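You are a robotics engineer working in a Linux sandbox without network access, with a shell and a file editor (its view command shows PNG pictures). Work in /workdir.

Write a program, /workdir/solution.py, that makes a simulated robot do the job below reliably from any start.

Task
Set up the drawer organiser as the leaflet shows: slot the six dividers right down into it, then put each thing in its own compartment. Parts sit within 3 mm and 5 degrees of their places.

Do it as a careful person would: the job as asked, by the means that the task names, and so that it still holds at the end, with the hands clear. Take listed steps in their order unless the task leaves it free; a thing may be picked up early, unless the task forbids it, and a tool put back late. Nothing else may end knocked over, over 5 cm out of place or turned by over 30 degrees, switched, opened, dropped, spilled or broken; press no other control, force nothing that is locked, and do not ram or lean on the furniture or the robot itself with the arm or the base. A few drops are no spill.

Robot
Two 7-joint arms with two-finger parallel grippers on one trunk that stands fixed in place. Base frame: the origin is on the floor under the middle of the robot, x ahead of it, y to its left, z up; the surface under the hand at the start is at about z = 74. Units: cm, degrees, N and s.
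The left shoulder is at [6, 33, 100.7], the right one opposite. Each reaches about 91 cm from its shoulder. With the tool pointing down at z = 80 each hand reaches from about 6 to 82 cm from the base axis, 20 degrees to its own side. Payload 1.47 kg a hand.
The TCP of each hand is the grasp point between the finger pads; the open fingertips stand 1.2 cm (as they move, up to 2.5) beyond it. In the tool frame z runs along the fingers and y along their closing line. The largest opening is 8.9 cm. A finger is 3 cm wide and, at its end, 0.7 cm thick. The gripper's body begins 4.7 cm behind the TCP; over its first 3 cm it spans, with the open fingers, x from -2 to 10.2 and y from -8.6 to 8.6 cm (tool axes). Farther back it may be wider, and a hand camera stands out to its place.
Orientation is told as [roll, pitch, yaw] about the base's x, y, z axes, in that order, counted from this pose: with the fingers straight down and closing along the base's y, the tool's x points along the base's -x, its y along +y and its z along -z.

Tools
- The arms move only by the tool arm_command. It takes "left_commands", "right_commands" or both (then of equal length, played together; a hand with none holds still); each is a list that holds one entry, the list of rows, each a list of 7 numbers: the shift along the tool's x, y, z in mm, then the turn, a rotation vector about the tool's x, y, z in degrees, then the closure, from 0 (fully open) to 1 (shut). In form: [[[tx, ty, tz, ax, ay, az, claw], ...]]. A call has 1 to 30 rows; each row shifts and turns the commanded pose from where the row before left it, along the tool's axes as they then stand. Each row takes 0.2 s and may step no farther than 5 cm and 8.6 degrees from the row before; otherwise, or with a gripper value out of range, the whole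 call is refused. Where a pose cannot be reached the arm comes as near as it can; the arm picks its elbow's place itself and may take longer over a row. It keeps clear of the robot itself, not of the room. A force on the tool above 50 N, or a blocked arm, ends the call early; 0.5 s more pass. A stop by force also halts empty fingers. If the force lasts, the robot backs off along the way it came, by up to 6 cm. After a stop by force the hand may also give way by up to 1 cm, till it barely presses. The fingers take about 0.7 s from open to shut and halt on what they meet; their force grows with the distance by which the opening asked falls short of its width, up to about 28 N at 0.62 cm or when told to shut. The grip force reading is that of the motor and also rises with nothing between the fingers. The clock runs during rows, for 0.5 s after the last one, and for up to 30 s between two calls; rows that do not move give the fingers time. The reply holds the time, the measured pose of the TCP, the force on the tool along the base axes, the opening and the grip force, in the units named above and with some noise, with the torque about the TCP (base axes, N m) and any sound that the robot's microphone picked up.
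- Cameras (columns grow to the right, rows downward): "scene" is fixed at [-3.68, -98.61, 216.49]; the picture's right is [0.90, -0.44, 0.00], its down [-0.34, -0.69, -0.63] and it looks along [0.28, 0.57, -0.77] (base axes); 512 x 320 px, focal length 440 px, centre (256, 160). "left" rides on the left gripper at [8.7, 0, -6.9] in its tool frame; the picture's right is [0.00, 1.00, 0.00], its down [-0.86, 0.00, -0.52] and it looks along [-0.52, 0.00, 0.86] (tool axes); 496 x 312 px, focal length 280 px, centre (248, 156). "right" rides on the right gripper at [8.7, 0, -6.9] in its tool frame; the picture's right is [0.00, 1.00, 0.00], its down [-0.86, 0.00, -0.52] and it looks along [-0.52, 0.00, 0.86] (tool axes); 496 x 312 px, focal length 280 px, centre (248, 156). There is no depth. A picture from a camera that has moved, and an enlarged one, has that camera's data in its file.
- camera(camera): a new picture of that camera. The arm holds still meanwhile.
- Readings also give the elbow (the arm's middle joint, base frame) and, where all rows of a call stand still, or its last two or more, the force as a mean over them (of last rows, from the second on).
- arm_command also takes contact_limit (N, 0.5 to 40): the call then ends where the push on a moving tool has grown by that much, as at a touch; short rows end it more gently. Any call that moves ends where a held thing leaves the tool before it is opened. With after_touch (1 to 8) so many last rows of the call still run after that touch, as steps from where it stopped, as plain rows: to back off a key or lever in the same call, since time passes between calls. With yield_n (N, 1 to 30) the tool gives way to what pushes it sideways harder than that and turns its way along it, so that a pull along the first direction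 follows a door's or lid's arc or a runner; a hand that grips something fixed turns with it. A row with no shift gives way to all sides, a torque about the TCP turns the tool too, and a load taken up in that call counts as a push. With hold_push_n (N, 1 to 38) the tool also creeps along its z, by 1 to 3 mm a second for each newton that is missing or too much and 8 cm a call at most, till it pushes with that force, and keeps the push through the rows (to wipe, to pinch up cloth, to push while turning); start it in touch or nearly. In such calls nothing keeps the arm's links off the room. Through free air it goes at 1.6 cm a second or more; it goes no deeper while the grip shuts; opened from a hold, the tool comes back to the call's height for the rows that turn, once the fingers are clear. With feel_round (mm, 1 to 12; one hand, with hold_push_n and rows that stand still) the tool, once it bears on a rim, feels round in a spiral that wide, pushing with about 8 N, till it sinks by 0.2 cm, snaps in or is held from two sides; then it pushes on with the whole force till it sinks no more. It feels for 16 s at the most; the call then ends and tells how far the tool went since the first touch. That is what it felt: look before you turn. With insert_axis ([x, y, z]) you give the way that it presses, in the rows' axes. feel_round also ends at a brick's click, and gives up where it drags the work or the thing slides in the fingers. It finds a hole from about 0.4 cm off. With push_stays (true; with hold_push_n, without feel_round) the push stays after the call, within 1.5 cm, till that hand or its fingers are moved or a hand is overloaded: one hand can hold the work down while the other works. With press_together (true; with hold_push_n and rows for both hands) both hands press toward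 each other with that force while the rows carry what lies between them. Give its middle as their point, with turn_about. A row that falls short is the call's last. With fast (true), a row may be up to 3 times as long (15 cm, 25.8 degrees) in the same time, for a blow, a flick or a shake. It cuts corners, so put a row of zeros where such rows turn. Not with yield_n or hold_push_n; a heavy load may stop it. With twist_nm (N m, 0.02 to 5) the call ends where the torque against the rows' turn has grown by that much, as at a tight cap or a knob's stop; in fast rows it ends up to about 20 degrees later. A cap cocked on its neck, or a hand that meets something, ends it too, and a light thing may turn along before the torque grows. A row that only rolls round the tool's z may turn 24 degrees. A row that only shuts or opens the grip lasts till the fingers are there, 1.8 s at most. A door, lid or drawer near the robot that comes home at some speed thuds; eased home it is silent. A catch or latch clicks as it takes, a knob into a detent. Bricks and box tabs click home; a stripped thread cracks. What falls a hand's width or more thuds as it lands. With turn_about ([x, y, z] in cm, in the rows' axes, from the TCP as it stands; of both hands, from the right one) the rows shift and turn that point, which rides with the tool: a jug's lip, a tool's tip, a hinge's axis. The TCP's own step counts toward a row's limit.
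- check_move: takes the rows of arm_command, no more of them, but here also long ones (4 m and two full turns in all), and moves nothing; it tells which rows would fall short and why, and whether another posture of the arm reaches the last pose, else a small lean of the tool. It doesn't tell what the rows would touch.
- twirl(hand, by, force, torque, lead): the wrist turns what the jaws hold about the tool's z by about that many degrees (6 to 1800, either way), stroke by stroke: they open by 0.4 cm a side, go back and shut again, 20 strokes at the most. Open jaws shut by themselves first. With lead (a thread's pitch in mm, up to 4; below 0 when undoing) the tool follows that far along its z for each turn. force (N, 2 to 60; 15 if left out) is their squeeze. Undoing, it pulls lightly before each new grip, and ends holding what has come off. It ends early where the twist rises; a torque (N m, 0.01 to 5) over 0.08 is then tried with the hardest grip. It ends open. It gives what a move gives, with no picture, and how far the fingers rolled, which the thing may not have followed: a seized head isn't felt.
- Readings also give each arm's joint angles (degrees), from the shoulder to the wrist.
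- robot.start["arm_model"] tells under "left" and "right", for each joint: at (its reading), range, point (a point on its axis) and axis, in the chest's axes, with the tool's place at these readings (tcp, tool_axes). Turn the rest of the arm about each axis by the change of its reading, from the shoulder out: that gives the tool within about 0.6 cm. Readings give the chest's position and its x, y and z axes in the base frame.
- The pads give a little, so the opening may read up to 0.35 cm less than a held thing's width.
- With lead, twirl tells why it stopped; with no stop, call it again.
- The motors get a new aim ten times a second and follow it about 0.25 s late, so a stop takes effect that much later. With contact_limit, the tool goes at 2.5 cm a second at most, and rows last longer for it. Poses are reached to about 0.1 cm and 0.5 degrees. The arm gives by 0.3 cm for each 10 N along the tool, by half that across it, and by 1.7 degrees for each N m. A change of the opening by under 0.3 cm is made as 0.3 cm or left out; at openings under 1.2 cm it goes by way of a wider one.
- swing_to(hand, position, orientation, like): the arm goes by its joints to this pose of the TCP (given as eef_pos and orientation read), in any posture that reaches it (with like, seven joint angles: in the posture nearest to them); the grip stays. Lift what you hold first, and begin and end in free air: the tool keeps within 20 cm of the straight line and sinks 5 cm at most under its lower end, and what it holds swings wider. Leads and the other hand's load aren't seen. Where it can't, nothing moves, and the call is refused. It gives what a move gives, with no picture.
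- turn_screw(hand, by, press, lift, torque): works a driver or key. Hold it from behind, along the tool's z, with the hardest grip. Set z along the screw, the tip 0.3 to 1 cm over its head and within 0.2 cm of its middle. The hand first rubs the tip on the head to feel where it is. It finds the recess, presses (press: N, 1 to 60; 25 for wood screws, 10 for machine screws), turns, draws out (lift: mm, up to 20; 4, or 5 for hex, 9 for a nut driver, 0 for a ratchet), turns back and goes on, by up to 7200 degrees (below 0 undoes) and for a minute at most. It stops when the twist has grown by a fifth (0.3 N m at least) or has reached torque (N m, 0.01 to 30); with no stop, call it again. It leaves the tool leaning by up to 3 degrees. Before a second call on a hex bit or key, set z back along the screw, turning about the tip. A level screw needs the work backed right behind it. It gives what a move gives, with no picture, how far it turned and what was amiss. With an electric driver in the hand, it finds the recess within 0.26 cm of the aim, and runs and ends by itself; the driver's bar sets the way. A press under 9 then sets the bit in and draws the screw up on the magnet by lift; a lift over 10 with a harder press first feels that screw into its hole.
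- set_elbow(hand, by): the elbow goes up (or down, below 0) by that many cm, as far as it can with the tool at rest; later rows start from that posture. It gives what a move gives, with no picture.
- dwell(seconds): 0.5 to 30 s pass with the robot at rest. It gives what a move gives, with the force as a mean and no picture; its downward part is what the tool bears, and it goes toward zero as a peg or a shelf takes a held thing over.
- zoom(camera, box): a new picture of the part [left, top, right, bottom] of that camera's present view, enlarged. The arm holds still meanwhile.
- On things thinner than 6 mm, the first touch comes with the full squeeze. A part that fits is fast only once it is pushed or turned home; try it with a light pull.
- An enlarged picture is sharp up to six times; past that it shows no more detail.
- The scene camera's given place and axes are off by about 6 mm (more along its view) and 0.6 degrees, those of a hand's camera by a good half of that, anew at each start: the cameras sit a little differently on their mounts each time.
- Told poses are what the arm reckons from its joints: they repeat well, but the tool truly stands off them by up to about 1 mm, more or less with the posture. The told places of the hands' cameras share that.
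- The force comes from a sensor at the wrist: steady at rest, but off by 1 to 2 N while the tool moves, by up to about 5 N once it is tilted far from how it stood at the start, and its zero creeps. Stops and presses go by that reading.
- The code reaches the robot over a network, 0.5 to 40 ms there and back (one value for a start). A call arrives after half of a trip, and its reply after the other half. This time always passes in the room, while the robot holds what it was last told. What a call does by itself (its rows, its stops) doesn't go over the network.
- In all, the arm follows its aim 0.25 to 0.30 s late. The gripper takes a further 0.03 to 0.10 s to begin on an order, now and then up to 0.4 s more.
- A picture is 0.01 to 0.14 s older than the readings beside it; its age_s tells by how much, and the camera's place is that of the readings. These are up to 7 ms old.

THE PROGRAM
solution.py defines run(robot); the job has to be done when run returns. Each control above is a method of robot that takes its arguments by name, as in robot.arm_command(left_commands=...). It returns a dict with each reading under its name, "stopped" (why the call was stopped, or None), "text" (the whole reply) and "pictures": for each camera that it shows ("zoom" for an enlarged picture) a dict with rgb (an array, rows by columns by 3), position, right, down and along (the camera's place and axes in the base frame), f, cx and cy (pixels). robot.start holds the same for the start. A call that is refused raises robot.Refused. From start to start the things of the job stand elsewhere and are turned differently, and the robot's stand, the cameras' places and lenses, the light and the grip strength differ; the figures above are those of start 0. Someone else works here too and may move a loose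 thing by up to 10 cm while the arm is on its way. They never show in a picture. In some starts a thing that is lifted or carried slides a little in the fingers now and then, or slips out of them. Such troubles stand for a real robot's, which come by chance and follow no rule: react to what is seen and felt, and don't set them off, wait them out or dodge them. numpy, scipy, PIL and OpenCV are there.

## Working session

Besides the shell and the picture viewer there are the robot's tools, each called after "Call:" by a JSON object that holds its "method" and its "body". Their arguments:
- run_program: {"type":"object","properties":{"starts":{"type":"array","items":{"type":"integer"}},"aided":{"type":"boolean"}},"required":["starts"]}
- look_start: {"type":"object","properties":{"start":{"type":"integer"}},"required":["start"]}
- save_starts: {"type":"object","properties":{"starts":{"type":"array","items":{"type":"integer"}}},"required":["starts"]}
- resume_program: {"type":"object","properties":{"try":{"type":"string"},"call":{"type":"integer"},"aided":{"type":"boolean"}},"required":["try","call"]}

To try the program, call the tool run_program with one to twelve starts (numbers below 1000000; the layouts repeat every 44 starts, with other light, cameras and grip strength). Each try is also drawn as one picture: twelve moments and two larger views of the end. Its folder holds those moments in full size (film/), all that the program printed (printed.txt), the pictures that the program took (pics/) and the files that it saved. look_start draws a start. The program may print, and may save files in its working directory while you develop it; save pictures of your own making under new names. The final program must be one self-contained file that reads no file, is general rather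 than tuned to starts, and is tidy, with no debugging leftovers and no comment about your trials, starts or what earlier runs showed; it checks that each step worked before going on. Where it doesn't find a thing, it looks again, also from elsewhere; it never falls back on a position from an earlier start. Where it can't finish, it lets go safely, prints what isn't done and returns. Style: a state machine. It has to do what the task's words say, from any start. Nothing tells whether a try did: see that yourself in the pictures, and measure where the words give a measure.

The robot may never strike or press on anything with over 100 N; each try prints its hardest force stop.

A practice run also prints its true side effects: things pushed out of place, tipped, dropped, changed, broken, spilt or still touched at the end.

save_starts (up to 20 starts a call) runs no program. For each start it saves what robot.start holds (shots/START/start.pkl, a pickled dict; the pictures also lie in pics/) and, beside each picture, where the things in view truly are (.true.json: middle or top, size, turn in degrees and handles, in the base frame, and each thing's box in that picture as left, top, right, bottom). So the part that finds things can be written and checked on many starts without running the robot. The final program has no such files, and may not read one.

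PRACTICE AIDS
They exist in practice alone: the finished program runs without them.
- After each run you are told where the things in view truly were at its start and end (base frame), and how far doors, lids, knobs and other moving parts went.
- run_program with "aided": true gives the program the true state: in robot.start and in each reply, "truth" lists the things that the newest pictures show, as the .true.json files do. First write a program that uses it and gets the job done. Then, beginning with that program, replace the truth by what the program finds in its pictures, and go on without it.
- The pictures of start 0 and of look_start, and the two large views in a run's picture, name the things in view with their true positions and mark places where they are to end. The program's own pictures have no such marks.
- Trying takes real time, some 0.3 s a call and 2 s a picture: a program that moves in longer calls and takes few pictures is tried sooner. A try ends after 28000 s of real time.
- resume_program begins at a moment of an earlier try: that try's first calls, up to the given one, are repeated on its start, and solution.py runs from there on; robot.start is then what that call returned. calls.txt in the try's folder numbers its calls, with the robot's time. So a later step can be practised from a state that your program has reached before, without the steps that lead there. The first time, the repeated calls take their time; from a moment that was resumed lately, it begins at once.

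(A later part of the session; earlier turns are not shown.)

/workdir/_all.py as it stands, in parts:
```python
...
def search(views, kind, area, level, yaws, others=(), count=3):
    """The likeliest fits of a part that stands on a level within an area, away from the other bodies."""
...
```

```bash
cd /workdir && cat dev_tail.py build.py rp.py lib.py; ls runs; ls runs/010_start1 | head -20
```

```text
import sys, pickle, traceback, time
T0=time.time(); MAXCALLS=1300; MAXWALL=3600
LOG=sys.stdout
REC=dict(views=[],fits=[],calls=[]); TRUTH=[]; DEPTH=[0]
def fmt(a):
    if isinstance(a,np.ndarray) and a.shape==(4,4):
        e=Rotation.from_matrix(a[:3,:3]).as_euler('xyz',degrees=True)
        return '<%.2f %.2f %.2f|%.1f %.1f %.2f>'%(*a[:3,3],*e)
    if isinstance(a,np.ndarray) and a.ndim==0: return '%.2f'%a
    if isinstance(a,(np.ndarray,list,tuple)): return '['+' '.join(fmt(b) for b in a)+']'
    if isinstance(a,(float,np.floating)): return '%.2f'%a
    if isinstance(a,Fit): return 'fit(%s s%.2f n%d)'%(fmt(a.frame),a.support,a.points)
    return str(a)
def note(*a): print('c%d f%d'%(len(REC['calls']),len(REC['fits'])-1),*map(fmt,a),*(['wall %d'%(time.time()-T0)] if a[0]=='==' else []),file=LOG,flush=True)
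def truth(kind,frame):
    c=put(frame,(0,0,kind.size[2]/2)); ts=[t for t in TRUTH if t['name']==kind.name]
    if not ts: return ''
    t=min(ts,key=lambda t:norm(c-t['centre'])); y=t['yaw']+(90 if t['size'][1]>t['size'][0] else 0)
    return 'TRUE-%s yaw %.0f tilt %s'%(fmt(np.array(t['centre'])-c),wrap(y-yaw_of(frame),min(kind.period,180)) if kind.period else 0,t['tilt'])
class Recorder:
    def __init__(s,robot): s.r=robot; s.start=robot.start; s.Refused=robot.Refused
    def __getattr__(s,name):
        def call(**k):
            if len(REC['calls'])>MAXCALLS or time.time()-T0>MAXWALL: raise SystemError('dev limit')
            r=getattr(s.r,name)(**k)
            REC['calls'].append((name,k,{a:b for a,b in r.items() if a not in('pictures','arm_model')}))
            if r.get('pictures') and 'truth' in r: TRUTH[:]=r['truth']
            return r
        return call
_run=run
def run(robot):
    global LOG,fit,search
    LOG=open('log.txt','w'); f0,s0=fit,search
    names={id(v):n for n,v in globals().items() if isinstance(v,Kind)}
    sol={id(v.solids):n+'.solids' for n,v in globals().items() if isinstance(v,Kind)}; sol.update({id(WALLS):'WALLS',id(FINGER):'FINGER',id(BODY):'BODY'})
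    pb=lambda bs:[(sol[id(s)],f) for s,f in bs if id(s) in sol]
    def pv(v):
        if not hasattr(v,'no'):
            v.no=len(REC['views']); REC['views'].append(dict(png=cv2.imencode('.png',np.round(v.rgb*255).astype(np.uint8))[1],f=v.focal,centre=v.centre,tool=v.tool,opening=v.opening,call=len(REC['calls']),truth=list(TRUTH)))
        return v.no,v.camera,pb(v.covers)
    def rfit(views,kind,frame,spans,others=(),pivot=None):
        r=f0(views,kind,frame,spans,others,pivot)
        if id(kind) in names and not DEPTH[0]: REC['fits'].append(('fit',[pv(v) for v in views],names[id(kind)],frame,spans,pb(others),pivot,r.frame,r.support))
        return r
    def rsearch(views,kind,area,level,yaws,others=(),count=3):
        DEPTH[0]+=1
        try: r=s0(views,kind,area,level,yaws,others,count)
        finally: DEPTH[0]-=1
        REC['fits'].append(('search',[pv(v) for v in views],names.get(id(kind)),area,(level,yaws),pb(others),None,r[0][1].frame,r[0][1].support))
        return r
    fit,search=rfit,rsearch
    try: DEV_RUN(Recorder(robot))
    except Exception: note('CRASH',traceback.format_exc()); print('CRASH')
    finally: pickle.dump(REC,open('rec.pkl','wb'))
DEV_RUN=_run
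import glob,sys
src=''.join(open(f).read() for f in sorted(glob.glob('/workdir/src/*.py')))
if 'final' in sys.argv: out=''.join(l for l in src.splitlines(True) if '#dbg' not in l)
else: out=src+open('/workdir/dev_tail.py').read()+''.join(open(f).read() for f in sys.argv[1:])
open('/workdir/solution.py','w').write(out); compile(out,'solution.py','exec'); print(len(out.splitlines()),'lines')
from lib import *
class Run:
    def __init__(s,name):
        s.R=pickle.load(open(glob.glob(f'/workdir/runs/{name}/rec.pkl')[0],'rb')); s.cache={}
    def bodies(s,bs): return [(eval(n,vars(S)),f) for n,f in bs]
    def view(s,ref):
        no,cam,cov=ref; d=s.R['views'][no]
        pic=dict(rgb=cv2.imdecode(d['png'],1),f=d['f'],cx=d['centre'][0]+.5,cy=d['centre'][1]+.5,right=cam[:3,0],down=cam[:3,1],along=cam[:3,2])
        v=View(pic,d['tool'][:3,3],d['opening'],np.zeros(6)); v.tool=d['tool']; v.camera=cam; v.eye=cam[:3,3]; v.covers=s.bodies(cov); v.truth=d['truth']; v.call=d['call']
        return v
    def get(s,i):
        t,vs,k,frame,spans,others,pivot,res,sup=s.R['fits'][i]
        return dict(type=t,views=[s.view(v) for v in vs],kind=getattr(S,k),frame=frame,spans=spans,others=s.bodies(others),pivot=pivot,res=res,support=sup)
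    def redo(s,i,**kw):
        g={**s.get(i),**kw}
        if g['type']=='fit': return fit(g['views'],g['kind'],g['frame'],g['spans'],g['others'],g['pivot'])
        return search(g['views'],g['kind'],g['frame'],*g['spans'],g['others'])
    def show(s,i,scale=1.5,k=0,gamma=.8,res=None,extra=()):
        g=s.get(i); v=g['views'][k]
        im=draw(v,[(g['kind'].solids,g['res'] if res is None else res)],scale,others=v.covers+g['others'],gamma=gamma)
        for j in extra:
            h=s.get(j); im=draw(v,[(h['kind'].solids,h['res'])],scale,col=(255,0,255),im=im,others=v.covers+h['others'])
        cv2.putText(im,f"f{i} {g['kind'].name} {g['support']:.2f}",(3,14),0,.5,(255,255,0)); return im
def tr(v,kind,frame):
    S.TRUTH[:]=v.truth; return truth(kind,frame)
if __name__=='__main__':
    ims=[]; sc=1.5
    for a in sys.argv[1:]:
        if a.startswith('x'): sc=float(a[1:])
        elif '_' in a: r=Run(a)
        else:
            p=[int(b) for b in a.split('+')]; ims.append(r.show(p[0],sc,extra=p[1:]))
    tile(ims,int(3.05/sc))
import glob,pickle,numpy as np,cv2,time,sys
src=''.join(open(f).read() for f in sorted(glob.glob('/workdir/src/*.py')))
open('/workdir/_all.py','w').write(src+open('/workdir/dev_tail.py').read())
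import _all as S
from _all import *
from ov import tile
np.set_printoptions(precision=2,suppress=True,linewidth=190)
def draw(view,bodies,scale=2,col=(0,255,0),im=None,others=None,gamma=1):
    if im is None: im=cv2.resize((view.rgb**gamma*255).astype(np.uint8),None,fx=scale,fy=scale,interpolation=cv2.INTER_CUBIC)
    for solids,frame in bodies:
        P,N=outline(view,solids,frame,view.covers if others is None else others)
        for u in view.project(put(frame,P)):
            cv2.circle(im,tuple(np.round(((u+.5)*scale-.5)*16).astype(int).tolist()),10,col,-1,cv2.LINE_AA,4)
    return im
def crop(im,view,P,r,scale=2):
    u=np.round(view.project(np.array(P,float))*scale).astype(int); im=np.pad(im,((r*3,r*3),(r*3,r*3),(0,0))); u=np.clip(u,-r,[im.shape[1]-5*r,im.shape[0]-5*r])+3*r
    return im[u[1]-r:u[1]+r,u[0]-r:u[0]+r]
def V(r,err=np.zeros(6)): return View(r,r['tcp'],r['width'],err)
def truth_of(R): return {t['name']:t for r in R for t in r['truth']}
def tframe(t): return pose((*t['centre'][:2],t['foot_top_z'][0]),t['yaw']+(90 if t['size'][1]>t['size'][0] else 0))
002_start1
003_start17
004_start17
005_start17
006_start1
007_start1
008_start0
008_start11
008_start12
008_start13
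008_start2
008_start3
008_start6
008_start8
009_start0
009_start12
009_start8
010_start0
010_start1
010_start12
010_start2
010_start3
010_start4
010_start5
010_start8
calls.txt
film
film.png
log.txt
pics
printed.txt
rec.pkl
solution.py
```

View /workdir/start0/pics/000_scene.png

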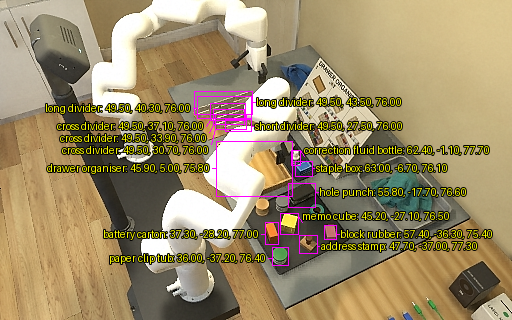

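View /workdir/pics/leaflet.png

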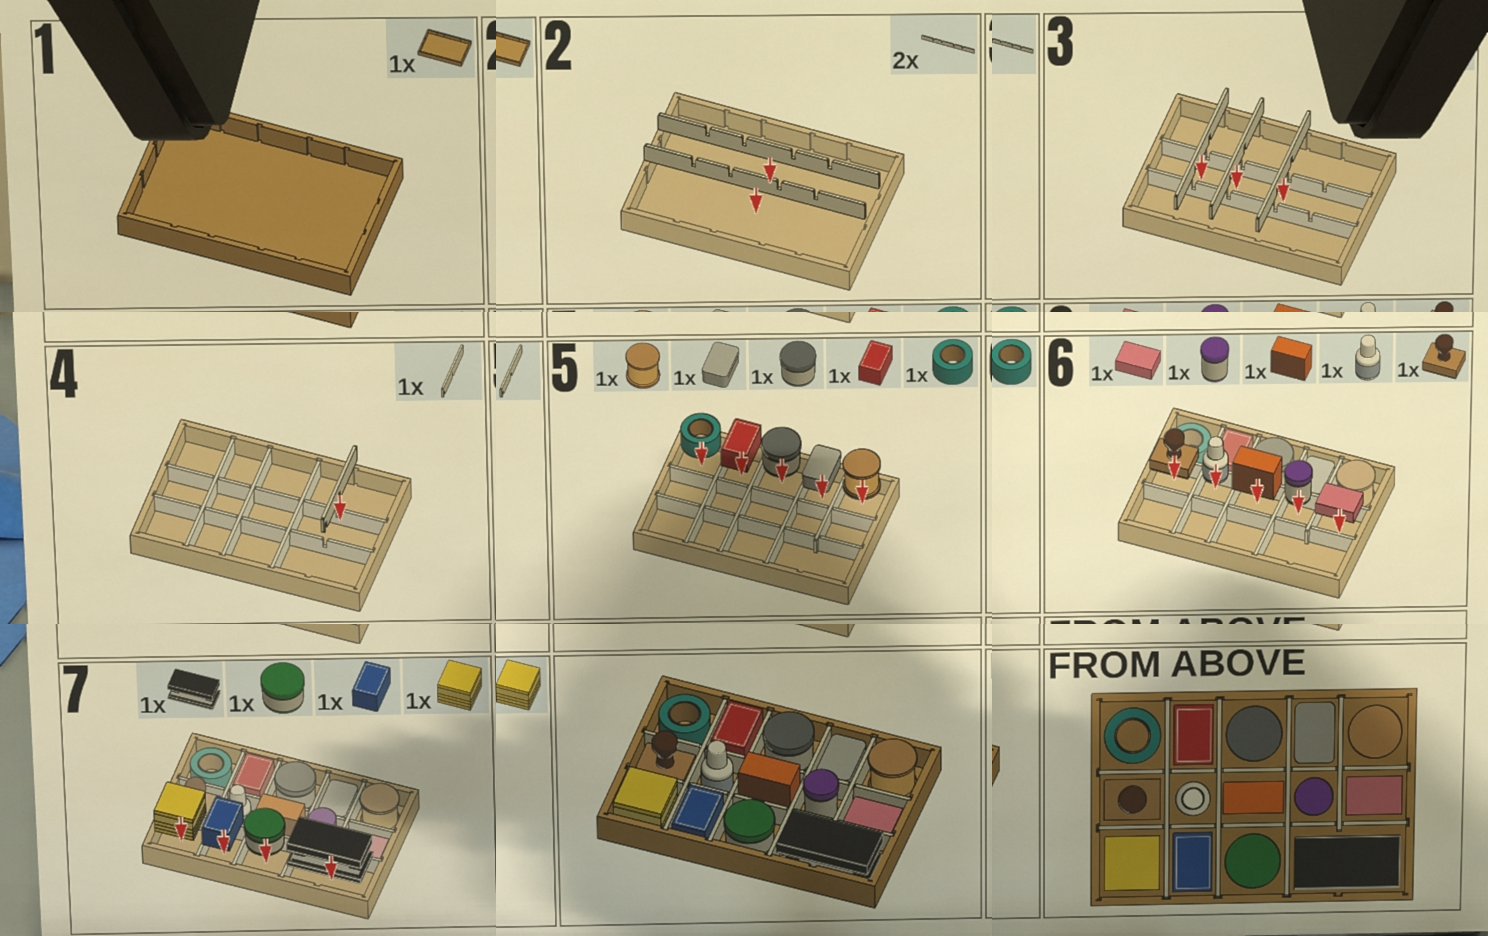

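```bash
cd /workdir && sed -n 1,75p runs/010_start3/log.txt | cut -c1-230; echo ...; grep -n "PICK stamp tin" runs/010_start3/log.txt
```

```text
c0 f-1 == SURVEY None 0.00
c1 f-1 left at [32.00 45.98 104.05 89.90 0.00 0.10] err [0.00 -0.02 0.05 -0.10 0.00 0.10] [33 -53 -38 135 -30 91 -83] elbow [-9 47 121]
c2 f-1 right at [32.01 -46.03 104.03 -89.70 0.00 -0.10] err [0.01 -0.03 0.03 0.30 0.00 -0.10] [32 -53 -38 135 -29 90 -83] elbow [-9 -47 121]
c4 f-1 left at [47.36 8.01 109.92 180.20 26.10 -0.10] err [0.10 0.01 -0.04 0.20 -0.04 -0.10] [23 -15 12 119 -14 55 42] elbow [2 33 130]
c5 f0 box 0.46 fit(<53.43 7.89 74.00|0.0 0.0 -86.81> s0.67 n130)
c6 f0 left at [32.04 46.01 103.94 89.90 0.10 -0.10] err [0.04 0.01 -0.06 -0.10 0.10 -0.10] [32 -53 -38 135 -29 90 -83] elbow [-9 47 121]
c8 f0 right at [49.89 7.76 92.09 -180.10 20.20 0.20] err [0.22 -0.13 -0.02 -0.10 0.06 0.20] [49 18 -3 106 -20 43 60] elbow [15 -22 126]
c10 f0 right at [53.47 7.18 90.31 -270.10 3.20 0.00] err [0.04 0.00 0.10 -0.10 0.06 0.00] [49 35 -11 78 4 68 128] elbow [20 -17 121]
c12 f0 right at [53.38 8.63 90.15 -90.00 3.30 0.00] err [-0.05 0.02 -0.06 0.00 0.16 0.00] [24 34 21 82 -10 62 -43] elbow [24 -22 122]
c14 f0 right at [53.40 3.21 99.55 -90.20 26.10 -0.10] err [-0.03 0.05 -0.01 -0.20 -0.04 -0.10] [2 15 30 101 17 52 -67] elbow [18 -29 127]
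c16 f0 right at [53.62 4.58 91.76 -25.00 6.10 0.10] err [0.05 0.02 -0.02 0.00 -0.04 0.10] [12 35 32 81 -13 70 -109] elbow [25 -25 122]
c17 f5 calibrated [-0.32 0.22 0.04 -0.41 0.20 0.02] [0.17 0.82] jitter 0.02 support 0.92
c17 f5 right fit(<52.82 7.83 73.94|0.0 0.0 -87.14> s0.92 n1204)
c18 f5 right at [32.11 -46.08 104.01 -90.00 0.10 -0.30] err [0.11 -0.08 0.01 0.00 0.10 -0.30] [-26 -36 0 137 0 79 -116] elbow [-6 -27 127]
c20 f5 left at [49.15 7.88 92.01 180.10 20.20 0.20] err [0.09 0.05 -0.04 0.10 0.06 0.20] [32 -1 0 132 -19 33 48] elbow [10 30 130]
c22 f5 left at [52.77 8.56 90.19 269.90 3.20 0.00] err [-0.05 0.01 0.04 -0.10 0.06 0.00] [32 15 -3 107 -2 58 119] elbow [17 26 127]
c24 f5 left at [52.82 7.10 90.20 90.00 2.90 -0.20] err [0.00 -0.01 0.05 0.00 -0.24 -0.20] [12 15 17 109 -2 54 -59] elbow [18 28 127]
c26 f5 left at [52.87 12.60 99.51 90.20 26.30 0.20] err [0.05 0.03 0.01 0.20 0.16 0.20] [-1 2 15 114 29 60 -89] elbow [12 31 129]
c28 f5 left at [52.93 11.16 91.66 25.20 6.00 0.10] err [-0.04 -0.00 -0.07 0.20 -0.14 0.10] [7 15 17 106 0 63 -130] elbow [18 29 127]
c29 f10 calibrated [-0.53 -0.22 0.14 -0.37 -0.18 0.22] [0.02 0.93] jitter 0.01 support 0.94
c29 f10 left fit(<52.81 7.79 73.99|0.0 0.0 -87.17> s0.94 n1187)
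c29 f10 == CHOOSE None 68.50
c29 f10 == FIND long divider 68.50
c31 f10 left at [56.89 34.75 97.64 89.80 25.00 -0.20] err [0.07 0.02 0.00 -0.20 -0.14 -0.20] [-13 10 1 104 25 72 -111] elbow [16 35 128]
c33 f10 left at [56.25 35.79 99.97 180.00 21.10 0.20] err [0.03 -0.02 -0.03 0.00 -0.04 0.20] [-13 -8 9 128 4 39 -7] elbow [6 32 130]
c34 f11 search cross divider 0.59 fit(<59.41 30.74 74.60|0.0 0.0 0.03> s0.95 n528) TRUE-[0.09 -0.04 0.00] yaw -0 tilt 0 
c34 f12 search cross divider 0.58 fit(<59.40 37.14 74.60|0.0 0.0 0.01> s0.94 n525) TRUE-[0.10 -0.04 0.00] yaw -0 tilt 0 
c34 f13 search cross divider 0.60 fit(<59.41 33.94 74.60|0.0 0.0 0.02> s0.85 n526) TRUE-[0.09 -0.04 0.00] yaw -0 tilt 0 
c34 f14 search long divider 0.38 fit(<59.54 40.33 74.60|0.0 0.0 0.02> s0.88 n728) TRUE-[-0.04 -0.03 0.00] yaw -0 tilt 0 
c34 f15 search long divider 0.37 fit(<58.45 43.52 74.60|0.0 0.0 0.02> s0.79 n720) TRUE-[1.05 -0.02 0.00] yaw -0 tilt 0 
c34 f16 search short divider 0.60 fit(<59.53 27.55 74.60|0.0 0.0 -0.06> s0.82 n382) TRUE-[-0.03 -0.05 0.00] yaw 0 tilt 0 
c34 f16 == DECIDE long divider 79.40
c34 f16 plan left  0.26 0.40 2.20 [59.54 40.33 78.05 180.02 0.00 0.00] [55.41 7.94 77.95 92.85 0.00 0.00]
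c34 f16 == PICK long divider 79.40
c36 f16 right at [43.28 -10.11 95.75 -297.70 -24.10 -0.10] err [-0.02 -0.03 -0.03 0.30 -0.24 -0.10] [-50 -48 63 138 69 69 97] elbow [-3 -14 121]
c38 f16 left at [59.48 40.33 86.00 179.90 0.10 -0.20] err [-0.07 -0.00 0.00 -0.12 0.10 -0.20] [-14 20 7 109 -3 50 -5] elbow [20 36 126]
c39 f17 above fit(<59.44 40.37 74.60|0.0 0.0 0.02> s0.97 n328) [-0.10 0.04 0.00] TRUE-[0.06 -0.07 0.00] yaw -0 tilt 0
c41 f17    settled 0 [-0.02 -0.04 0.06 -0.38 0.10 -0.20]
c42 f17 gripped 0.38 0.40 25.90 [0.50 0.40 0.80]
c43 f17 == SLOT long divider 103.60
c44 f17 left at [55.37 7.94 85.47 93.00 -0.30 -0.10] err [-0.04 -0.00 -0.08 0.15 -0.30 -0.10] [2 25 27 105 -14 52 -50] elbow [22 29 125]
c46 f18    track <0.00 0.01 0.00|0.0 0.0 -0.13> 0.97 77
c47 f19    side box <0.01 0.09 0.00|0.0 0.0 0.09> 0.94
c47 f21 watch <-0.02 0.00 3.39|-179.8 0.1 0.00> -> <-0.01 0.00 3.40|-179.8 0.1 0.00> 0.75 306 both <-0.03 0.00 3.41|-179.8 0.1 0.00> 0.84 TRUE-[0.02 -0.07 0.02] yaw -1 tilt 0
c53 f21    settled 4 [0.02 0.06 0.01 -0.29 0.19 0.30]
c54 f21    down 2.70 [-0.00 -0.04 2.65 0.19 -0.19 -0.30] F [-0.30 0.40 0.10] M [0.05 0.02 -0.04] tip -0.05
c55 f21    down 2.20 [0.01 -0.03 2.25 0.29 -0.09 -0.30] F [0.20 -0.10 0.30] M [0.02 0.06 -0.01] tip -0.02
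c56 f21    down 1.60 [0.01 -0.04 1.68 0.29 -0.09 -0.30] F [-0.10 0.10 0.40] M [-0.03 0.01 -0.01] tip 0.03
c57 f21    down 1.00 [-0.00 -0.04 0.92 0.29 -0.19 -0.30] F [0.00 0.50 0.10] M [-0.05 0.03 -0.01] tip 0.05
c58 f21    down 0.35 [-0.02 -0.03 0.39 0.29 -0.19 -0.30] F [0.00 0.10 0.30] M [-0.01 0.03 -0.01] tip 0.01
c59 f21    floor [-0.00 -0.05 0.16 0.29 -0.19 -0.30] F [-0.10 0.10 0.20] M [-0.01 0.03 -0.02]
c60 f21    floor [-0.00 -0.04 -0.00 0.29 -0.09 -0.30] F [0.10 0.10 1.10] M [-0.08 0.03 -0.05]
c61 f21    floor [0.02 -0.04 -0.01 0.19 -0.09 -0.30] F [-1.60 1.40 4.70] M [-0.08 0.05 -0.05]
c63 f21 == CHECK long divider 137.10
c64 f22    side box <0.07 0.09 0.00|0.0 0.0 0.13> 0.96
c64 f23 seated <0.00 0.00 0.03|-0.0 -0.1 0.00> 0.79 366 TRUE-[-0.03 -0.14 0.00] yaw 0 tilt 0
c64 f23 == CHOOSE long divider 137.10
c64 f23 == FIND long divider 137.10
c64 f23 == DECIDE long divider 137.10
c64 f23 plan left  0.26 0.40 2.20 [58.45 43.52 78.05 180.02 0.00 0.00] [50.23 7.69 77.95 92.71 0.00 0.00]
c64 f23 == PICK long divider 137.10
c66 f23 left at [58.57 43.56 86.00 179.90 0.00 0.10] err [0.12 0.03 0.00 -0.12 0.00 0.10] [-16 19 6 110 -2 50 -9] elbow [20 36 126]
c67 f24 above fit(<58.35 43.57 74.60|0.0 0.0 0.01> s0.86 n338) [-0.10 0.04 0.00] TRUE-[1.15 -0.07 0.00] yaw -0 tilt 0
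c71 f24    settled 2 [-0.05 -0.01 -0.00 0.21 0.10 -0.10]
c72 f24 gripped 0.38 0.40 25.80 [0.30 0.00 0.70]
c73 f24 == SLOT long divider 153.60
c74 f24 left at [50.29 7.70 85.69 92.80 0.00 -0.10] err [0.06 0.01 0.14 0.09 0.00 -0.10] [0 17 31 116 -12 48 -48] elbow [19 30 127]
c76 f25    track <0.00 -0.04 0.00|0.0 0.0 0.19> 0.98 79
c77 f26    side box <0.08 0.12 0.00|0.0 0.0 -0.03> 0.96
c77 f28 watch <-0.04 0.00 3.44|-179.9 0.1 0.00> -> <0.57 -0.00 3.42|-179.9 0.3 0.00> 0.70 279 both <0.54 0.00 3.41|-179.9 0.3 0.00> 0.80 TRUE-[0.01 -0.57 0.03] yaw 0 tilt 0
c83 f28    settled 4 [0.05 0.02 0.01 0.10 0.45 -0.00]
c84 f28    down 2.70 [0.10 -0.01 2.92 -0.10 0.55 -0.10] F [0.00 -0.20 3.00] M [-0.40 0.04 -0.04] tip 0.40
c84 f28 BLOCKED 0.40 0.00 0
c86 f29    track <0.00 0.03 0.00|0.0 0.0 -0.02> 0.98 79
c87 f30    side box <0.08 0.09 0.00|0.0 0.0 -0.02> 0.96
...
224:c240 f77 == PICK stamp tin 442.90
```

```bash
cd /workdir && for r in runs/009_* runs/010_*; do echo "## $r"; grep -n "STOPPED" $r/log.txt | head -6 | cut -c1-260; done; grep -n -B12 -A3 "STOPPED.*left the" runs/010_start*/log.txt | head -5
```

```text
## runs/009_start0
206:c205 f60 left STOPPED stopped in row 6 (left hand): the force on the tool changed by as much as was asked; the commanded pose now lies on the row's line, as far along as the tool got [46.22 1.53 80.91 180.00 0.40 -0.50] F [-0.40 0.80 0.40] M [0.01 -0.02 0.
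349:c336 f109 left STOPPED stopped in row 7 (left hand): the held thing left the tool; the commanded pose is now the measured one [61.58 20.18 87.13 183.70 0.00 -0.10] F [-0.20 -0.20 -0.10] M [0.04 -0.02 0.01]
## runs/009_start12
95:c96 f33 left STOPPED stopped in row 7 (left hand): the force on the tool changed by as much as was asked; the commanded pose now lies on the row's line, as far along as the tool got [51.94 -4.77 79.41 96.90 0.20 0.30] F [0.50 0.20 0.80] M [-0.20 0.05 0.02]
111:c112 f38 left STOPPED stopped in row 7 (left hand): the force on the tool changed by as much as was asked; the commanded pose now lies on the row's line, as far along as the tool got [51.97 -4.62 79.34 96.80 -2.70 0.20] F [-0.10 0.10 0.90] M [-0.03 0.02 -0
128:c129 f43 left STOPPED stopped in row 7 (left hand): the force on the tool changed by as much as was asked; the commanded pose now lies on the row's line, as far along as the tool got [51.73 -4.89 79.22 96.70 -8.60 0.10] F [-0.20 -0.30 0.70] M [-0.13 -0.05 
140:c140 f48 left STOPPED stopped in row 6 (left hand): the force on the tool changed by as much as was asked; the commanded pose now lies on the row's line, as far along as the tool got [52.00 -5.09 79.14 96.70 -12.10 0.20] F [-0.20 0.10 0.70] M [-0.17 -0.04 
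157:c157 f53 left STOPPED stopped in row 6 (left hand): the force on the tool changed by as much as was asked; the commanded pose now lies on the row's line, as far along as the tool got [51.91 -5.14 78.94 96.30 -18.20 0.20] F [-0.80 0.20 1.00] M [-0.16 -0.11 
## runs/009_start8
530:c493 f146 right STOPPED stopped in row 12 (right hand): the force on the tool changed by as much as was asked; the commanded pose now lies on the row's line, as far along as the tool got [55.11 13.56 83.14 -91.40 0.70 0.50] F [-0.10 -0.30 -1.20] M [0.04 -0
## runs/010_start0
1060:c965 f388 right STOPPED stopped in row 9 (right hand): the force on the tool changed by as much as was asked; the commanded pose now lies on the row's line, as far along as the tool got [40.08 -4.74 81.36 -179.70 -0.10 -0.10] F [-0.60 0.50 0.50] M [-0.07 
1071:c978 f390 right STOPPED stopped in row 10 (right hand): the force on the tool changed by as much as was asked; the commanded pose now lies on the row's line, as far along as the tool got [40.46 -4.75 81.39 -179.70 -0.40 0.10] F [-0.20 0.20 0.70] M [-0.07 
## runs/010_start1
169:c211 f89 left STOPPED stopped in row 17 (left hand): the force on the tool changed by as much as was asked; the commanded pose now lies on the row's line, as far along as the tool got [52.83 50.25 78.34 180.60 0.20 0.10] F [0.50 -0.70 0.00] M [0.10 0.18 -0
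245:c298 f129 left STOPPED stopped in row 17 (left hand): the force on the tool changed by as much as was asked; the commanded pose now lies on the row's line, as far along as the tool got [52.76 50.12 79.13 180.80 -0.30 0.20] F [0.20 -1.00 -0.60] M [0.13 0.02
321:c397 f169 left STOPPED stopped in row 19 (left hand): the force on the tool changed by as much as was asked; the commanded pose now lies on the row's line, as far along as the tool got [53.14 50.21 78.19 180.80 0.00 0.10] F [0.30 -1.40 -1.10] M [0.15 0.04 
886:c920 f372 right STOPPED stopped in row 19 (right hand): the force on the tool changed by as much as was asked; the commanded pose now lies on the row's line, as far along as the tool got [52.06 -4.40 79.95 -135.40 -0.10 -0.10] F [-1.10 0.20 0.00] M [-0.02 
1221:c1236 f478 right STOPPED stopped in row 10 (right hand): the force on the tool changed by as much as was asked; the commanded pose now lies on the row's line, as far along as the tool got [41.53 7.27 81.33 -181.20 -0.10 0.10] F [-1.30 -0.80 -0.10] M [0.07
1232:c1246 f480 right STOPPED stopped in row 10 (right hand): the force on the tool changed by as much as was asked; the commanded pose now lies on the row's line, as far along as the tool got [41.55 7.33 81.35 -181.40 -0.10 0.20] F [-1.30 -0.60 0.10] M [0.06 
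## runs/010_start12
230:c230 f77 right STOPPED stopped in row 6 (right hand): the force on the tool changed by as much as was asked; the commanded pose now lies on the row's line, as far along as the tool got [49.59 -14.15 80.94 -83.10 17.90 -0.10] F [-0.40 0.30 0.00] M [-0.02 -0
275:c266 f96 right STOPPED stopped in row 8 (right hand): the force on the tool changed by as much as was asked; the commanded pose now lies on the row's line, as far along as the tool got [49.52 -14.12 80.87 -83.30 18.20 -0.40] F [-1.00 0.10 -0.40] M [0.01 -0
320:c301 f115 right STOPPED stopped in row 8 (right hand): the force on the tool changed by as much as was asked; the commanded pose now lies on the row's line, as far along as the tool got [49.60 -14.15 80.86 -82.90 18.30 0.70] F [-0.40 0.00 -0.40] M [0.04 -0
365:c339 f134 right STOPPED stopped in row 8 (right hand): the force on the tool changed by as much as was asked; the commanded pose now lies on the row's line, as far along as the tool got [49.53 -14.18 80.89 -83.30 17.70 -0.30] F [-1.50 0.20 -0.70] M [0.02 -
608:c556 f215 left STOPPED stopped in row 8 (left hand): the force on the tool changed by as much as was asked; the commanded pose now lies on the row's line, as far along as the tool got [54.53 -9.11 80.63 142.10 13.80 0.20] F [0.80 0.10 0.30] M [-0.03 0.15 -
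782:c726 f266 right STOPPED stopped in row 10 (right hand): the force on the tool changed by as much as was asked; the commanded pose now lies on the row's line, as far along as the tool got [49.74 -14.24 81.33 -172.80 0.10 0.00] F [-0.60 0.00 -1.00] M [-0.04 
## runs/010_start2
233:c234 f78 left STOPPED stopped in row 4 (left hand): the force on the tool changed by as much as was asked; the commanded pose now lies on the row's line, as far along as the tool got [46.16 -3.99 80.78 90.40 18.00 -0.20] F [-0.70 0.10 -0.50] M [-0.04 -0.05
573:c569 f174 right STOPPED stopped in row 20 (right hand): the force on the tool changed by as much as was asked; the commanded pose now lies on the row's line, as far along as the tool got [58.82 -40.32 81.03 -160.50 0.20 0.10] F [-1.30 0.40 -1.40] M [-0.05 
962:c1001 f267 right STOPPED stopped in row 19 (right hand): the force on the tool changed by as much as was asked; the commanded pose now lies on the row's line, as far along as the tool got [58.74 -30.86 80.02 -170.90 0.10 0.30] F [-1.50 0.50 -0.90] M [-0.05
## runs/010_start3
## runs/010_start4
114:c115 f39 left STOPPED stopped in row 6 (left hand): the force on the tool changed by as much as was asked; the commanded pose now lies on the row's line, as far along as the tool got [49.06 25.93 77.94 178.40 -0.10 0.50] F [0.60 0.20 0.40] M [0.01 -0.02 0.
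540:c504 f169 left STOPPED stopped in row 5 (left hand): the force on the tool changed by as much as was asked; the commanded pose now lies on the row's line, as far along as the tool got [48.65 23.52 81.76 163.60 4.90 -0.20] F [0.00 0.20 0.90] M [-0.05 -0.02 
687:c630 f211 right STOPPED stopped in row 11 (right hand): the force on the tool changed by as much as was asked; the commanded pose now lies on the row's line, as far along as the tool got [42.78 8.59 80.41 -91.60 -5.10 -1.00] F [-0.10 0.30 -1.50] M [0.14 0.
696:c643 f213 right STOPPED stopped in row 10 (right hand): the force on the tool changed by as much as was asked; the commanded pose now lies on the row's line, as far along as the tool got [42.83 8.18 81.28 -181.20 -0.10 0.00] F [0.20 -0.50 0.80] M [0.06 0.0
707:c652 f215 right STOPPED stopped in row 10 (right hand): the force on the tool changed by as much as was asked; the commanded pose now lies on the row's line, as far along as the tool got [42.84 8.27 81.29 -181.20 -0.10 -0.20] F [-0.40 -0.50 1.00] M [0.08 -
718:c664 f217 right STOPPED stopped in row 11 (right hand): the force on the tool changed by as much as was asked; the commanded pose now lies on the row's line, as far along as the tool got [42.91 8.25 81.28 -181.60 0.00 0.10] F [-0.50 -0.40 0.70] M [0.08 -0.
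## runs/010_start5
246:c247 f84 left STOPPED stopped in row 11 (left hand): the force on the tool changed by as much as was asked; the commanded pose now lies on the row's line, as far along as the tool got [53.34 7.68 79.38 92.80 0.00 0.00] F [-0.20 -0.30 0.50] M [0.07 0.01 0.0
557:c521 f175 right STOPPED stopped in row 6 (right hand): the force on the tool changed by as much as was asked; the commanded pose now lies on the row's line, as far along as the tool got [41.63 3.91 80.16 -88.30 2.30 -0.20] F [-0.20 0.10 -1.20] M [-0.03 -0.
566:c532 f177 right STOPPED stopped in row 10 (right hand): the force on the tool changed by as much as was asked; the commanded pose now lies on the row's line, as far along as the tool got [41.89 3.88 81.36 -178.40 -0.30 0.10] F [-0.30 0.30 1.10] M [-0.04 -0
577:c541 f179 right STOPPED stopped in row 10 (right hand): the force on the tool changed by as much as was asked; the commanded pose now lies on the row's line, as far along as the tool got [42.09 4.70 81.37 -178.50 0.10 0.00] F [-0.50 0.10 0.90] M [-0.08 -0.
588:c551 f181 right STOPPED stopped in row 10 (right hand): the force on the tool changed by as much as was asked; the commanded pose now lies on the row's line, as far along as the tool got [42.01 4.73 81.36 -178.40 -0.30 0.00] F [-1.00 0.00 1.00] M [-0.06 -0
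## runs/010_start8
273:c275 f89 left STOPPED stopped in row 6 (left hand): the held thing left the tool; the commanded pose is now the measured one [48.67 4.80 86.52 178.80 0.20 -0.10] F [0.70 0.20 0.60] M [-0.05 0.14 -0.02] w 4.07
663:c635 f209 right STOPPED stopped in row 5 (right hand): the force on the tool changed by as much as was asked; the commanded pose now lies on the row's line, as far along as the tool got [48.83 4.10 82.95 -91.30 -1.30 0.20] F [-0.40 -0.40 -1.00] M [0.09 -0.
668:c637 f209 right STOPPED stopped in row 19 (right hand): the force on the tool changed by as much as was asked; the commanded pose now lies on the row's line, as far along as the tool got [65.06 -11.75 79.84 -180.40 -0.20 0.10] F [-0.40 -0.20 -0.10] M [0.07
runs/010_start8/log.txt-261-c265 f87 == CHOOSE washi tape roll 511.50
runs/010_start8/log.txt-262-c265 f87 == FIND washi tape roll 511.50
runs/010_start8/log.txt-263-c265 f87 == DECIDE washi tape roll 511.50
runs/010_start8/log.txt-264-c265 f87 plan left  1.28 5.20 6.00 [48.78 4.84 78.92 178.84 0.00 0.00] [61.20 24.60 78.92 208.84 0.00 0.00]
runs/010_start8/log.txt-265-c265 f87 == PICK washi tape roll 511.50
```

```bash
cd /workdir && for r in runs/010_start{0,1,3,4,8,12}; do echo "## $r"; awk '/== PICK/{name=$5" "$6} /in hand/{print name, $0}' $r/log.txt | python3 -c "
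import sys,re
for l in sys.stdin:
    m=re.search(r'TRUE-\[(\S+) (\S+) (\S+)\]',l)
    if m and abs(float(m[3]))>0.17: print(l[:250].strip())
"; done
```

```text
## runs/010_start0
staple box c891 f365 in hand <-0.15 -0.00 5.19|-179.9 -0.7 0.00> -> <-0.18 -0.01 5.45|-179.9 -1.1 -0.00> 0.85 381 px 3.78 4.24 TRUE-[0.02 0.01 -0.30] yaw 0 tilt 0 w 3.60
paper clip c910 f370 in hand <-0.40 0.03 5.60|179.5 -3.2 0.11> -> <-0.43 0.01 6.31|179.9 -3.4 0.09> 0.76 229 px 10.05 12.48 TRUE-[0.00 -0.01 -0.70] yaw 0 tilt 1 w 4.96
hole punch c954 f386 in hand <-0.04 0.02 5.21|179.6 -1.8 0.00> -> <0.65 -0.02 5.14|-179.7 -0.3 -0.01> 0.59 131 px 11.61 15.73 TRUE-[0.02 -0.01 -0.26] yaw 0 tilt 2 w 4.80
## runs/010_start1
hole punch c1322 f498 in hand <0.21 -0.04 5.28|-179.5 2.3 -0.01> -> <0.82 0.04 5.02|179.4 -0.5 -0.02> 0.67 119 px 11.41 27.10 TRUE-[0.08 0.22 0.44] yaw 0 tilt 3 w 4.80
## runs/010_start3
correction fluid c451 f145 in hand <-1.09 -0.01 7.23|-173.7 -10.5 -30.30> -> <-1.07 0.02 7.42|-173.6 -11.6 -30.32> 0.81 72 px 4.20 6.81 TRUE-[-0.01 -0.08 -0.33] yaw 0 tilt 0 w 1.95
## runs/010_start4
correction fluid c503 f169 in hand <-0.01 -0.01 6.93|-178.8 -4.5 -15.34> -> <-0.01 -0.03 6.96|-178.8 -4.3 -15.33> 0.71 77 px 0.37 0.57 TRUE-[-0.42 0.15 -0.41] yaw 0 tilt 4 w 2.04
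## runs/010_start8
paper clip c592 f194 in hand <-0.14 -0.01 5.63|-179.8 -0.4 15.40> -> <-0.21 0.02 5.85|179.2 -2.1 15.42> 0.69 234 px 3.47 5.64 TRUE-[-0.07 0.05 -0.27] yaw 0 tilt 1 w 5.08
hole punch c671 f216 in hand <-0.08 0.04 5.09|179.5 -2.1 0.01> -> <0.08 -0.01 5.18|-179.9 2.0 0.01> 0.68 190 px 5.31 7.92 TRUE-[-0.10 -0.00 -0.21] yaw 0 tilt 3 w 4.81
## runs/010_start12
```

```bash
cd /workdir && sed -n 261,300p runs/010_start8/log.txt | cut -c1-220; sed -n 335,352p runs/009_start0/log.txt | cut -c1-220; sed -n 530,560p runs/010_start4/log.txt | cut -c1-220; grep -n "slid\|slip" runs/010_start8/printed.txt runs/010_start0/printed.txt | head
```

```text
c265 f87 == CHOOSE washi tape roll 511.50
c265 f87 == FIND washi tape roll 511.50
c265 f87 == DECIDE washi tape roll 511.50
c265 f87 plan left  1.28 5.20 6.00 [48.78 4.84 78.92 178.84 0.00 0.00] [61.20 24.60 78.92 208.84 0.00 0.00]
c265 f87 == PICK washi tape roll 511.50
c266 f87 right at [31.85 -46.05 103.89 -90.10 0.30 -0.20] err [-0.15 -0.05 -0.11 -0.10 0.30 -0.20] [-18 -37 -6 137 -3 80 -112] elbow [-7 -29 127]
c268 f87 left at [48.62 4.81 85.95 178.90 -0.10 0.30] err [-0.16 -0.03 -0.05 0.06 -0.10 0.30] [-85 -35 111 114 40 58 4] elbow [9 14 123]
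c269 f88 above fit(<48.63 4.77 74.50|0.0 0.0 -1.16> s0.75 n198) [-0.15 -0.07 0.00] 
c271 f88    settled 0 [-0.03 0.00 -0.03 -0.06 -0.10 0.20]
c272 f88 gripped 5.04 5.20 21.50 [-0.20 0.40 0.90]
c273 f89 in hand <-0.04 0.00 4.47|179.9 -0.1 0.06> -> <0.11 0.01 4.33|179.8 -0.1 0.06> 0.83 216 px 0.80 1.41  w 5.04
c274 f89 == PLACE washi tape roll 534.20
c275 f89 left STOPPED stopped in row 6 (left hand): the held thing left the tool; the commanded pose is now the measured one [48.67 4.80 86.52 178.80 0.20 -0.10] F [0.70 0.20 0.60] M [-0.05 0.14 -0.02] w 4.07
c275 f89 TROUBLE the left hand was stopped: stopped in row 6 (left hand): the held thing left the tool; the commanded pose is now the measured one
c275 f89 == RECOVER washi tape roll 535.60
c277 f89 left at [51.16 13.57 92.14 180.20 20.30 0.10] err [-0.05 0.05 0.03 0.20 0.16 0.10] [-60 -31 83 133 38 36 -1] elbow [3 17 126]
c278 f90    box <54.96 13.46 74.00|0.0 0.0 -91.15> 
c278 f90 == CHOOSE washi tape roll 539.30
c278 f90 == FIND washi tape roll 539.30
c280 f90 left at [70.77 19.40 95.71 179.90 22.70 0.00] err [0.07 -0.05 -0.11 -0.10 -0.44 0.00] [-118 -39 117 94 41 47 -11] elbow [19 17 121]
c282 f90 left at [68.97 29.05 96.04 89.70 21.00 -0.30] err [0.01 0.00 0.03 -0.30 -0.14 -0.30] [-158 -39 140 71 44 83 -110] elbow [27 28 120]
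c284 f90 left at [31.94 45.96 104.01 90.10 0.30 -0.10] err [-0.06 -0.04 0.01 0.10 0.30 -0.10] [-150 51 142 135 -27 89 -85] elbow [-10 45 122]
c286 f90 right at [70.67 3.50 95.80 -179.90 23.10 0.10] err [-0.03 0.04 -0.02 0.10 -0.04 0.10] [23 43 15 63 -28 56 44] elbow [27 -22 118]
c288 f90 right at [59.00 -17.58 97.22 -180.00 19.30 0.10] err [-0.03 -0.04 0.01 0.00 0.16 0.10] [-2 3 20 118 -11 40 25] elbow [12 -31 129]
c290 f90 right at [59.97 -18.47 97.18 -89.90 19.40 0.10] err [0.01 -0.00 -0.03 0.10 0.26 0.10] [-13 15 24 100 14 62 -86] elbow [18 -33 127]
c292 f90 right at [55.94 -21.63 97.54 -39.80 16.40 0.00] err [0.07 0.03 0.00 0.20 0.26 0.00] [-16 18 28 93 4 80 -130] elbow [19 -34 126]
c293 f91 search memo cube 0.62 fit(<54.60 -20.66 74.40|0.0 0.0 64.49> s0.85 n523) TRUE-[-0.10 0.06 0.00] yaw -0 tilt 0 [moved 0.01]
c293 f92 search staple box 0.47 fit(<73.00 -1.61 74.40|0.0 0.0 2.93> s0.70 n925) TRUE-[0.00 -0.09 -0.00] yaw 0 tilt 0 [moved 0.02]
c293 f93 search drawing pin box 0.45 fit(<73.07 26.39 74.40|0.0 0.0 3.99> s0.77 n811)  [moved 0.02]
c293 f94 search paper clip tub 0.61 fit(<46.56 -30.71 74.40|0.0 0.0 0.00> s0.76 n221) TRUE-[-0.06 0.01 0.00] yaw 0 tilt 0 [moved 0.04]
c293 f95 search paste pot 0.72 fit(<73.02 19.35 74.40|0.0 0.0 0.00> s0.84 n295) TRUE-[-0.02 -0.05 0.00] yaw 0 tilt 0 [moved 0.02]
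c293 f96 search washi tape roll 0.00 fit(<86.52 23.60 74.40|0.0 0.0 0.00> s0.42 n324)  
c293 f97 search battery carton 0.66 fit(<46.26 -21.51 74.40|0.0 0.0 78.19> s0.87 n420) TRUE-[-0.06 0.01 0.00] yaw -0 tilt 0 [moved 0.02]
c293 f98 search block rubber 0.46 fit(<66.07 -30.29 74.40|0.0 0.0 65.53> s0.96 n151) TRUE-[-0.07 -0.01 0.00] yaw -1 tilt 0 [moved 0.01]
c293 f99 search twine spool 0.68 fit(<46.51 -12.31 74.40|0.0 0.0 0.00> s0.77 n400)  [moved 0.02]
c293 f100 search address stamp 0.33 fit(<56.24 -30.73 74.40|0.0 0.0 110.18> s0.84 n379) TRUE-[-0.04 0.03 -0.00] yaw -0 tilt 0 [moved 0.02]
c293 f101 search correction fluid bottle 0.37 fit(<73.02 5.31 74.40|0.0 0.0 0.00> s0.75 n156) TRUE-[-0.02 -0.01 0.00] yaw 0 tilt 0 [moved 0.02]
c293 f102 search rubber band tub 0.64 fit(<56.22 -12.30 74.40|0.0 0.0 0.00> s0.84 n396)  [moved 0.02]
c293 f103 search hole punch 0.29 fit(<65.28 -11.70 74.40|0.0 0.0 0.13> s0.49 n604) TRUE-[-0.28 -0.00 -0.00] yaw -0 tilt 0 [moved 0.02]
c295 f103 right at [51.78 7.43 91.68 -180.00 23.00 0.50] err [0.08 -0.03 -0.14 -0.00 -0.14 0.50] [32 20 14 105 -32 43 67] elbow [17 -23 126]
c325 f106 == CHOOSE washi tape roll 570.80
c325 f106 == FIND drawing pin box 570.80
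c325 f106 == DECIDE drawing pin box 570.80
c325 f106 plan left  0.55 3.60 5.40 [63.02 21.34 79.42 183.70 0.00 0.00] [51.97 10.50 79.42 179.80 0.00 0.00]
c325 f106 == PICK drawing pin box 570.80
c326 f106 right at [32.20 -46.02 104.11 -90.20 0.00 0.30] [5 -41 -23 137 -15 82 -99] elbow [-9 -36 125]
c328 f106 left at [62.92 21.46 86.13 183.60 0.10 0.20] [-26 36 47 97 -30 59 34] elbow [25 38 122]
c329 f107 above fit(<62.95 21.31 74.40|0.0 0.0 4.04> s0.82 n399) [-0.07 -0.03 0.00] 
c331 f107    settle [0.06 -0.10 -0.13 -0.06 -0.10 -0.20]
c332 f107    settle [0.01 -0.02 -0.04 -0.06 -0.10 -0.20]
c333 f109 around fit(<62.95 21.32 74.40|0.0 0.0 3.95> s0.87 n518) [-0.00 0.00 0.00] both fit(<62.89 21.32 74.30|0.0 0.0 4.21> s0.89 n912)
c334 f109 gripped 3.60 3.60 25.30 [-0.60 -0.10 0.20]
c335 f109 lifted 3.60 [-0.40 -0.30 -0.40] [0.05 -0.05 0.01]
c335 f109 == PLACE drawing pin box 590.90
c336 f109 left STOPPED stopped in row 7 (left hand): the held thing left the tool; the commanded pose is now the measured one [61.58 20.18 87.13 183.70 0.00 -0.10] F [-0.20 -0.20 -0.10] M [0.04 -0.02 0.01]
c336 f109 TROUBLE the left hand was stopped on its way
c336 f109 == RECOVER drawing pin box 592.80
c336 f109 TROUBLE still holding
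c497 f166 in hand <0.00 0.00 7.22|-179.9 0.1 -15.30> -> <-0.16 -0.02 7.35|-179.7 -0.1 -15.30> 0.76 84 px 0.74 1.55 TRUE-[0.01 0.03 -0.00] yaw 0 tilt 0 w 2.04
c498 f166 == PLACE correction fluid bottle 978.10
c499 f166 left at [49.21 23.25 89.44 163.70 -0.30 -0.20] err [-0.01 -0.11 0.04 0.32 -0.30 -0.20] [-29 0 42 129 0 50 -2] elbow [11 32 129]
c500 f167 in hand <-0.16 -0.02 7.35|-179.7 -0.1 -15.30> -> <-0.01 -0.01 6.93|-178.8 -4.5 -15.34> 0.74 87 px 2.61 6.86 TRUE-[0.01 0.04 -0.02] yaw 0 tilt 0 w 2.04
c500 f167 SLID <0.74 -0.02 -0.38|-0.2 -4.5 0.01>
c500 f168    track <-0.00 -0.02 0.00|0.0 0.0 -0.14> 0.96 466
c500 f168    release 0.10
c501 f168    settled 0 [0.01 0.02 0.01 0.10 -0.17 -0.04]
c503 f169 in hand <-0.01 -0.01 6.93|-178.8 -4.5 -15.34> -> <-0.01 -0.03 6.96|-178.8 -4.3 -15.33> 0.71 77 px 0.37 0.57 TRUE-[-0.42 0.15 -0.41] yaw 0 tilt 4 w 2.04
c503 f169    release 0.10
c504 f169 left STOPPED stopped in row 5 (left hand): the force on the tool changed by as much as was asked; the commanded pose now lies on the row's line, as far along as the tool got [48.65 23.52 81.76 163.60 4.90 -0.20
c508 f169    settled 3 [-0.16 0.04 -0.25 0.00 -0.47 0.16]
c510 f169 == CHECK correction fluid bottle 999.40
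c512 f169 left at [41.05 25.73 87.78 163.60 22.00 0.10] err [-0.08 0.00 -0.03 -0.10 -0.14 0.10] [-11 -28 28 164 36 22 -31] elbow [-3 28 128]
c513 f170    track <0.03 -0.00 0.00|0.0 0.0 0.11> 0.94 534
c513 f171 checked correction fluid bottle left  <-0.11 -0.39 0.00|0.0 0.0 -0.00> tool [0.41 -0.01] 0.89 174 TRUE-[0.08 0.04 0.00] yaw 0 tilt 0
c513 f171 == NUDGE correction fluid bottle 1003.20
c513 f171 == CHOOSE correction fluid bottle 1003.20
c513 f171 == FIND correction fluid bottle 1003.20
c513 f171 == DECIDE correction fluid bottle 1003.20
c513 f171 plan left  0.23 1.95 3.75 [48.82 23.46 81.79 103.35 0.00 0.00] [49.21 23.33 81.79 118.35 0.00 0.00]
c513 f171 == PICK correction fluid bottle 1003.20
c515 f171 left at [48.89 23.46 86.06 103.70 0.00 0.10] err [0.08 0.00 0.06 0.35 0.00 0.10] [-13 3 26 132 -2 44 -62] elbow [12 32 129]
c516 f172 above fit(<48.90 23.44 74.50|0.0 0.0 -91.65> s0.84 n87) [0.08 -0.02 0.00] TRUE-[-0.00 0.06 0.00] yaw 0 tilt 0
c519 f172    settled 1 [-0.00 0.06 -0.00 -0.25 0.10 0.10]
c520 f172 gripped 2.04 1.95 25.00 [0.00 0.00 0.00]
c521 f173 in hand <-0.05 0.00 7.30|179.9 0.1 15.25> -> <0.21 0.00 7.48|-178.4 5.8 15.34> 0.68 50 px 2.64 6.75 TRUE-[-0.01 0.07 0.00] yaw 0 tilt 0 w 2.04
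c522 f173 == PLACE correction fluid bottle 1018.80
c523 f173 left at [49.17 23.34 89.43 118.30 0.30 0.10] err [-0.03 0.00 0.03 -0.05 0.30 0.10] [-12 0 25 129 0 50 -49] elbow [11 31 129]
c524 f174 in hand <0.21 0.00 7.48|-178.4 5.8 15.34> -> <-0.30 0.03 7.61|-179.9 1.1 15.24> 0.75 86 px 2.64 6.79 TRUE-[-0.06 0.04 -0.03] yaw 0 tilt 1 w 2.04
c524 f174 SLID <0.14 -0.01 0.14|-0.2 -4.9 0.01>
```

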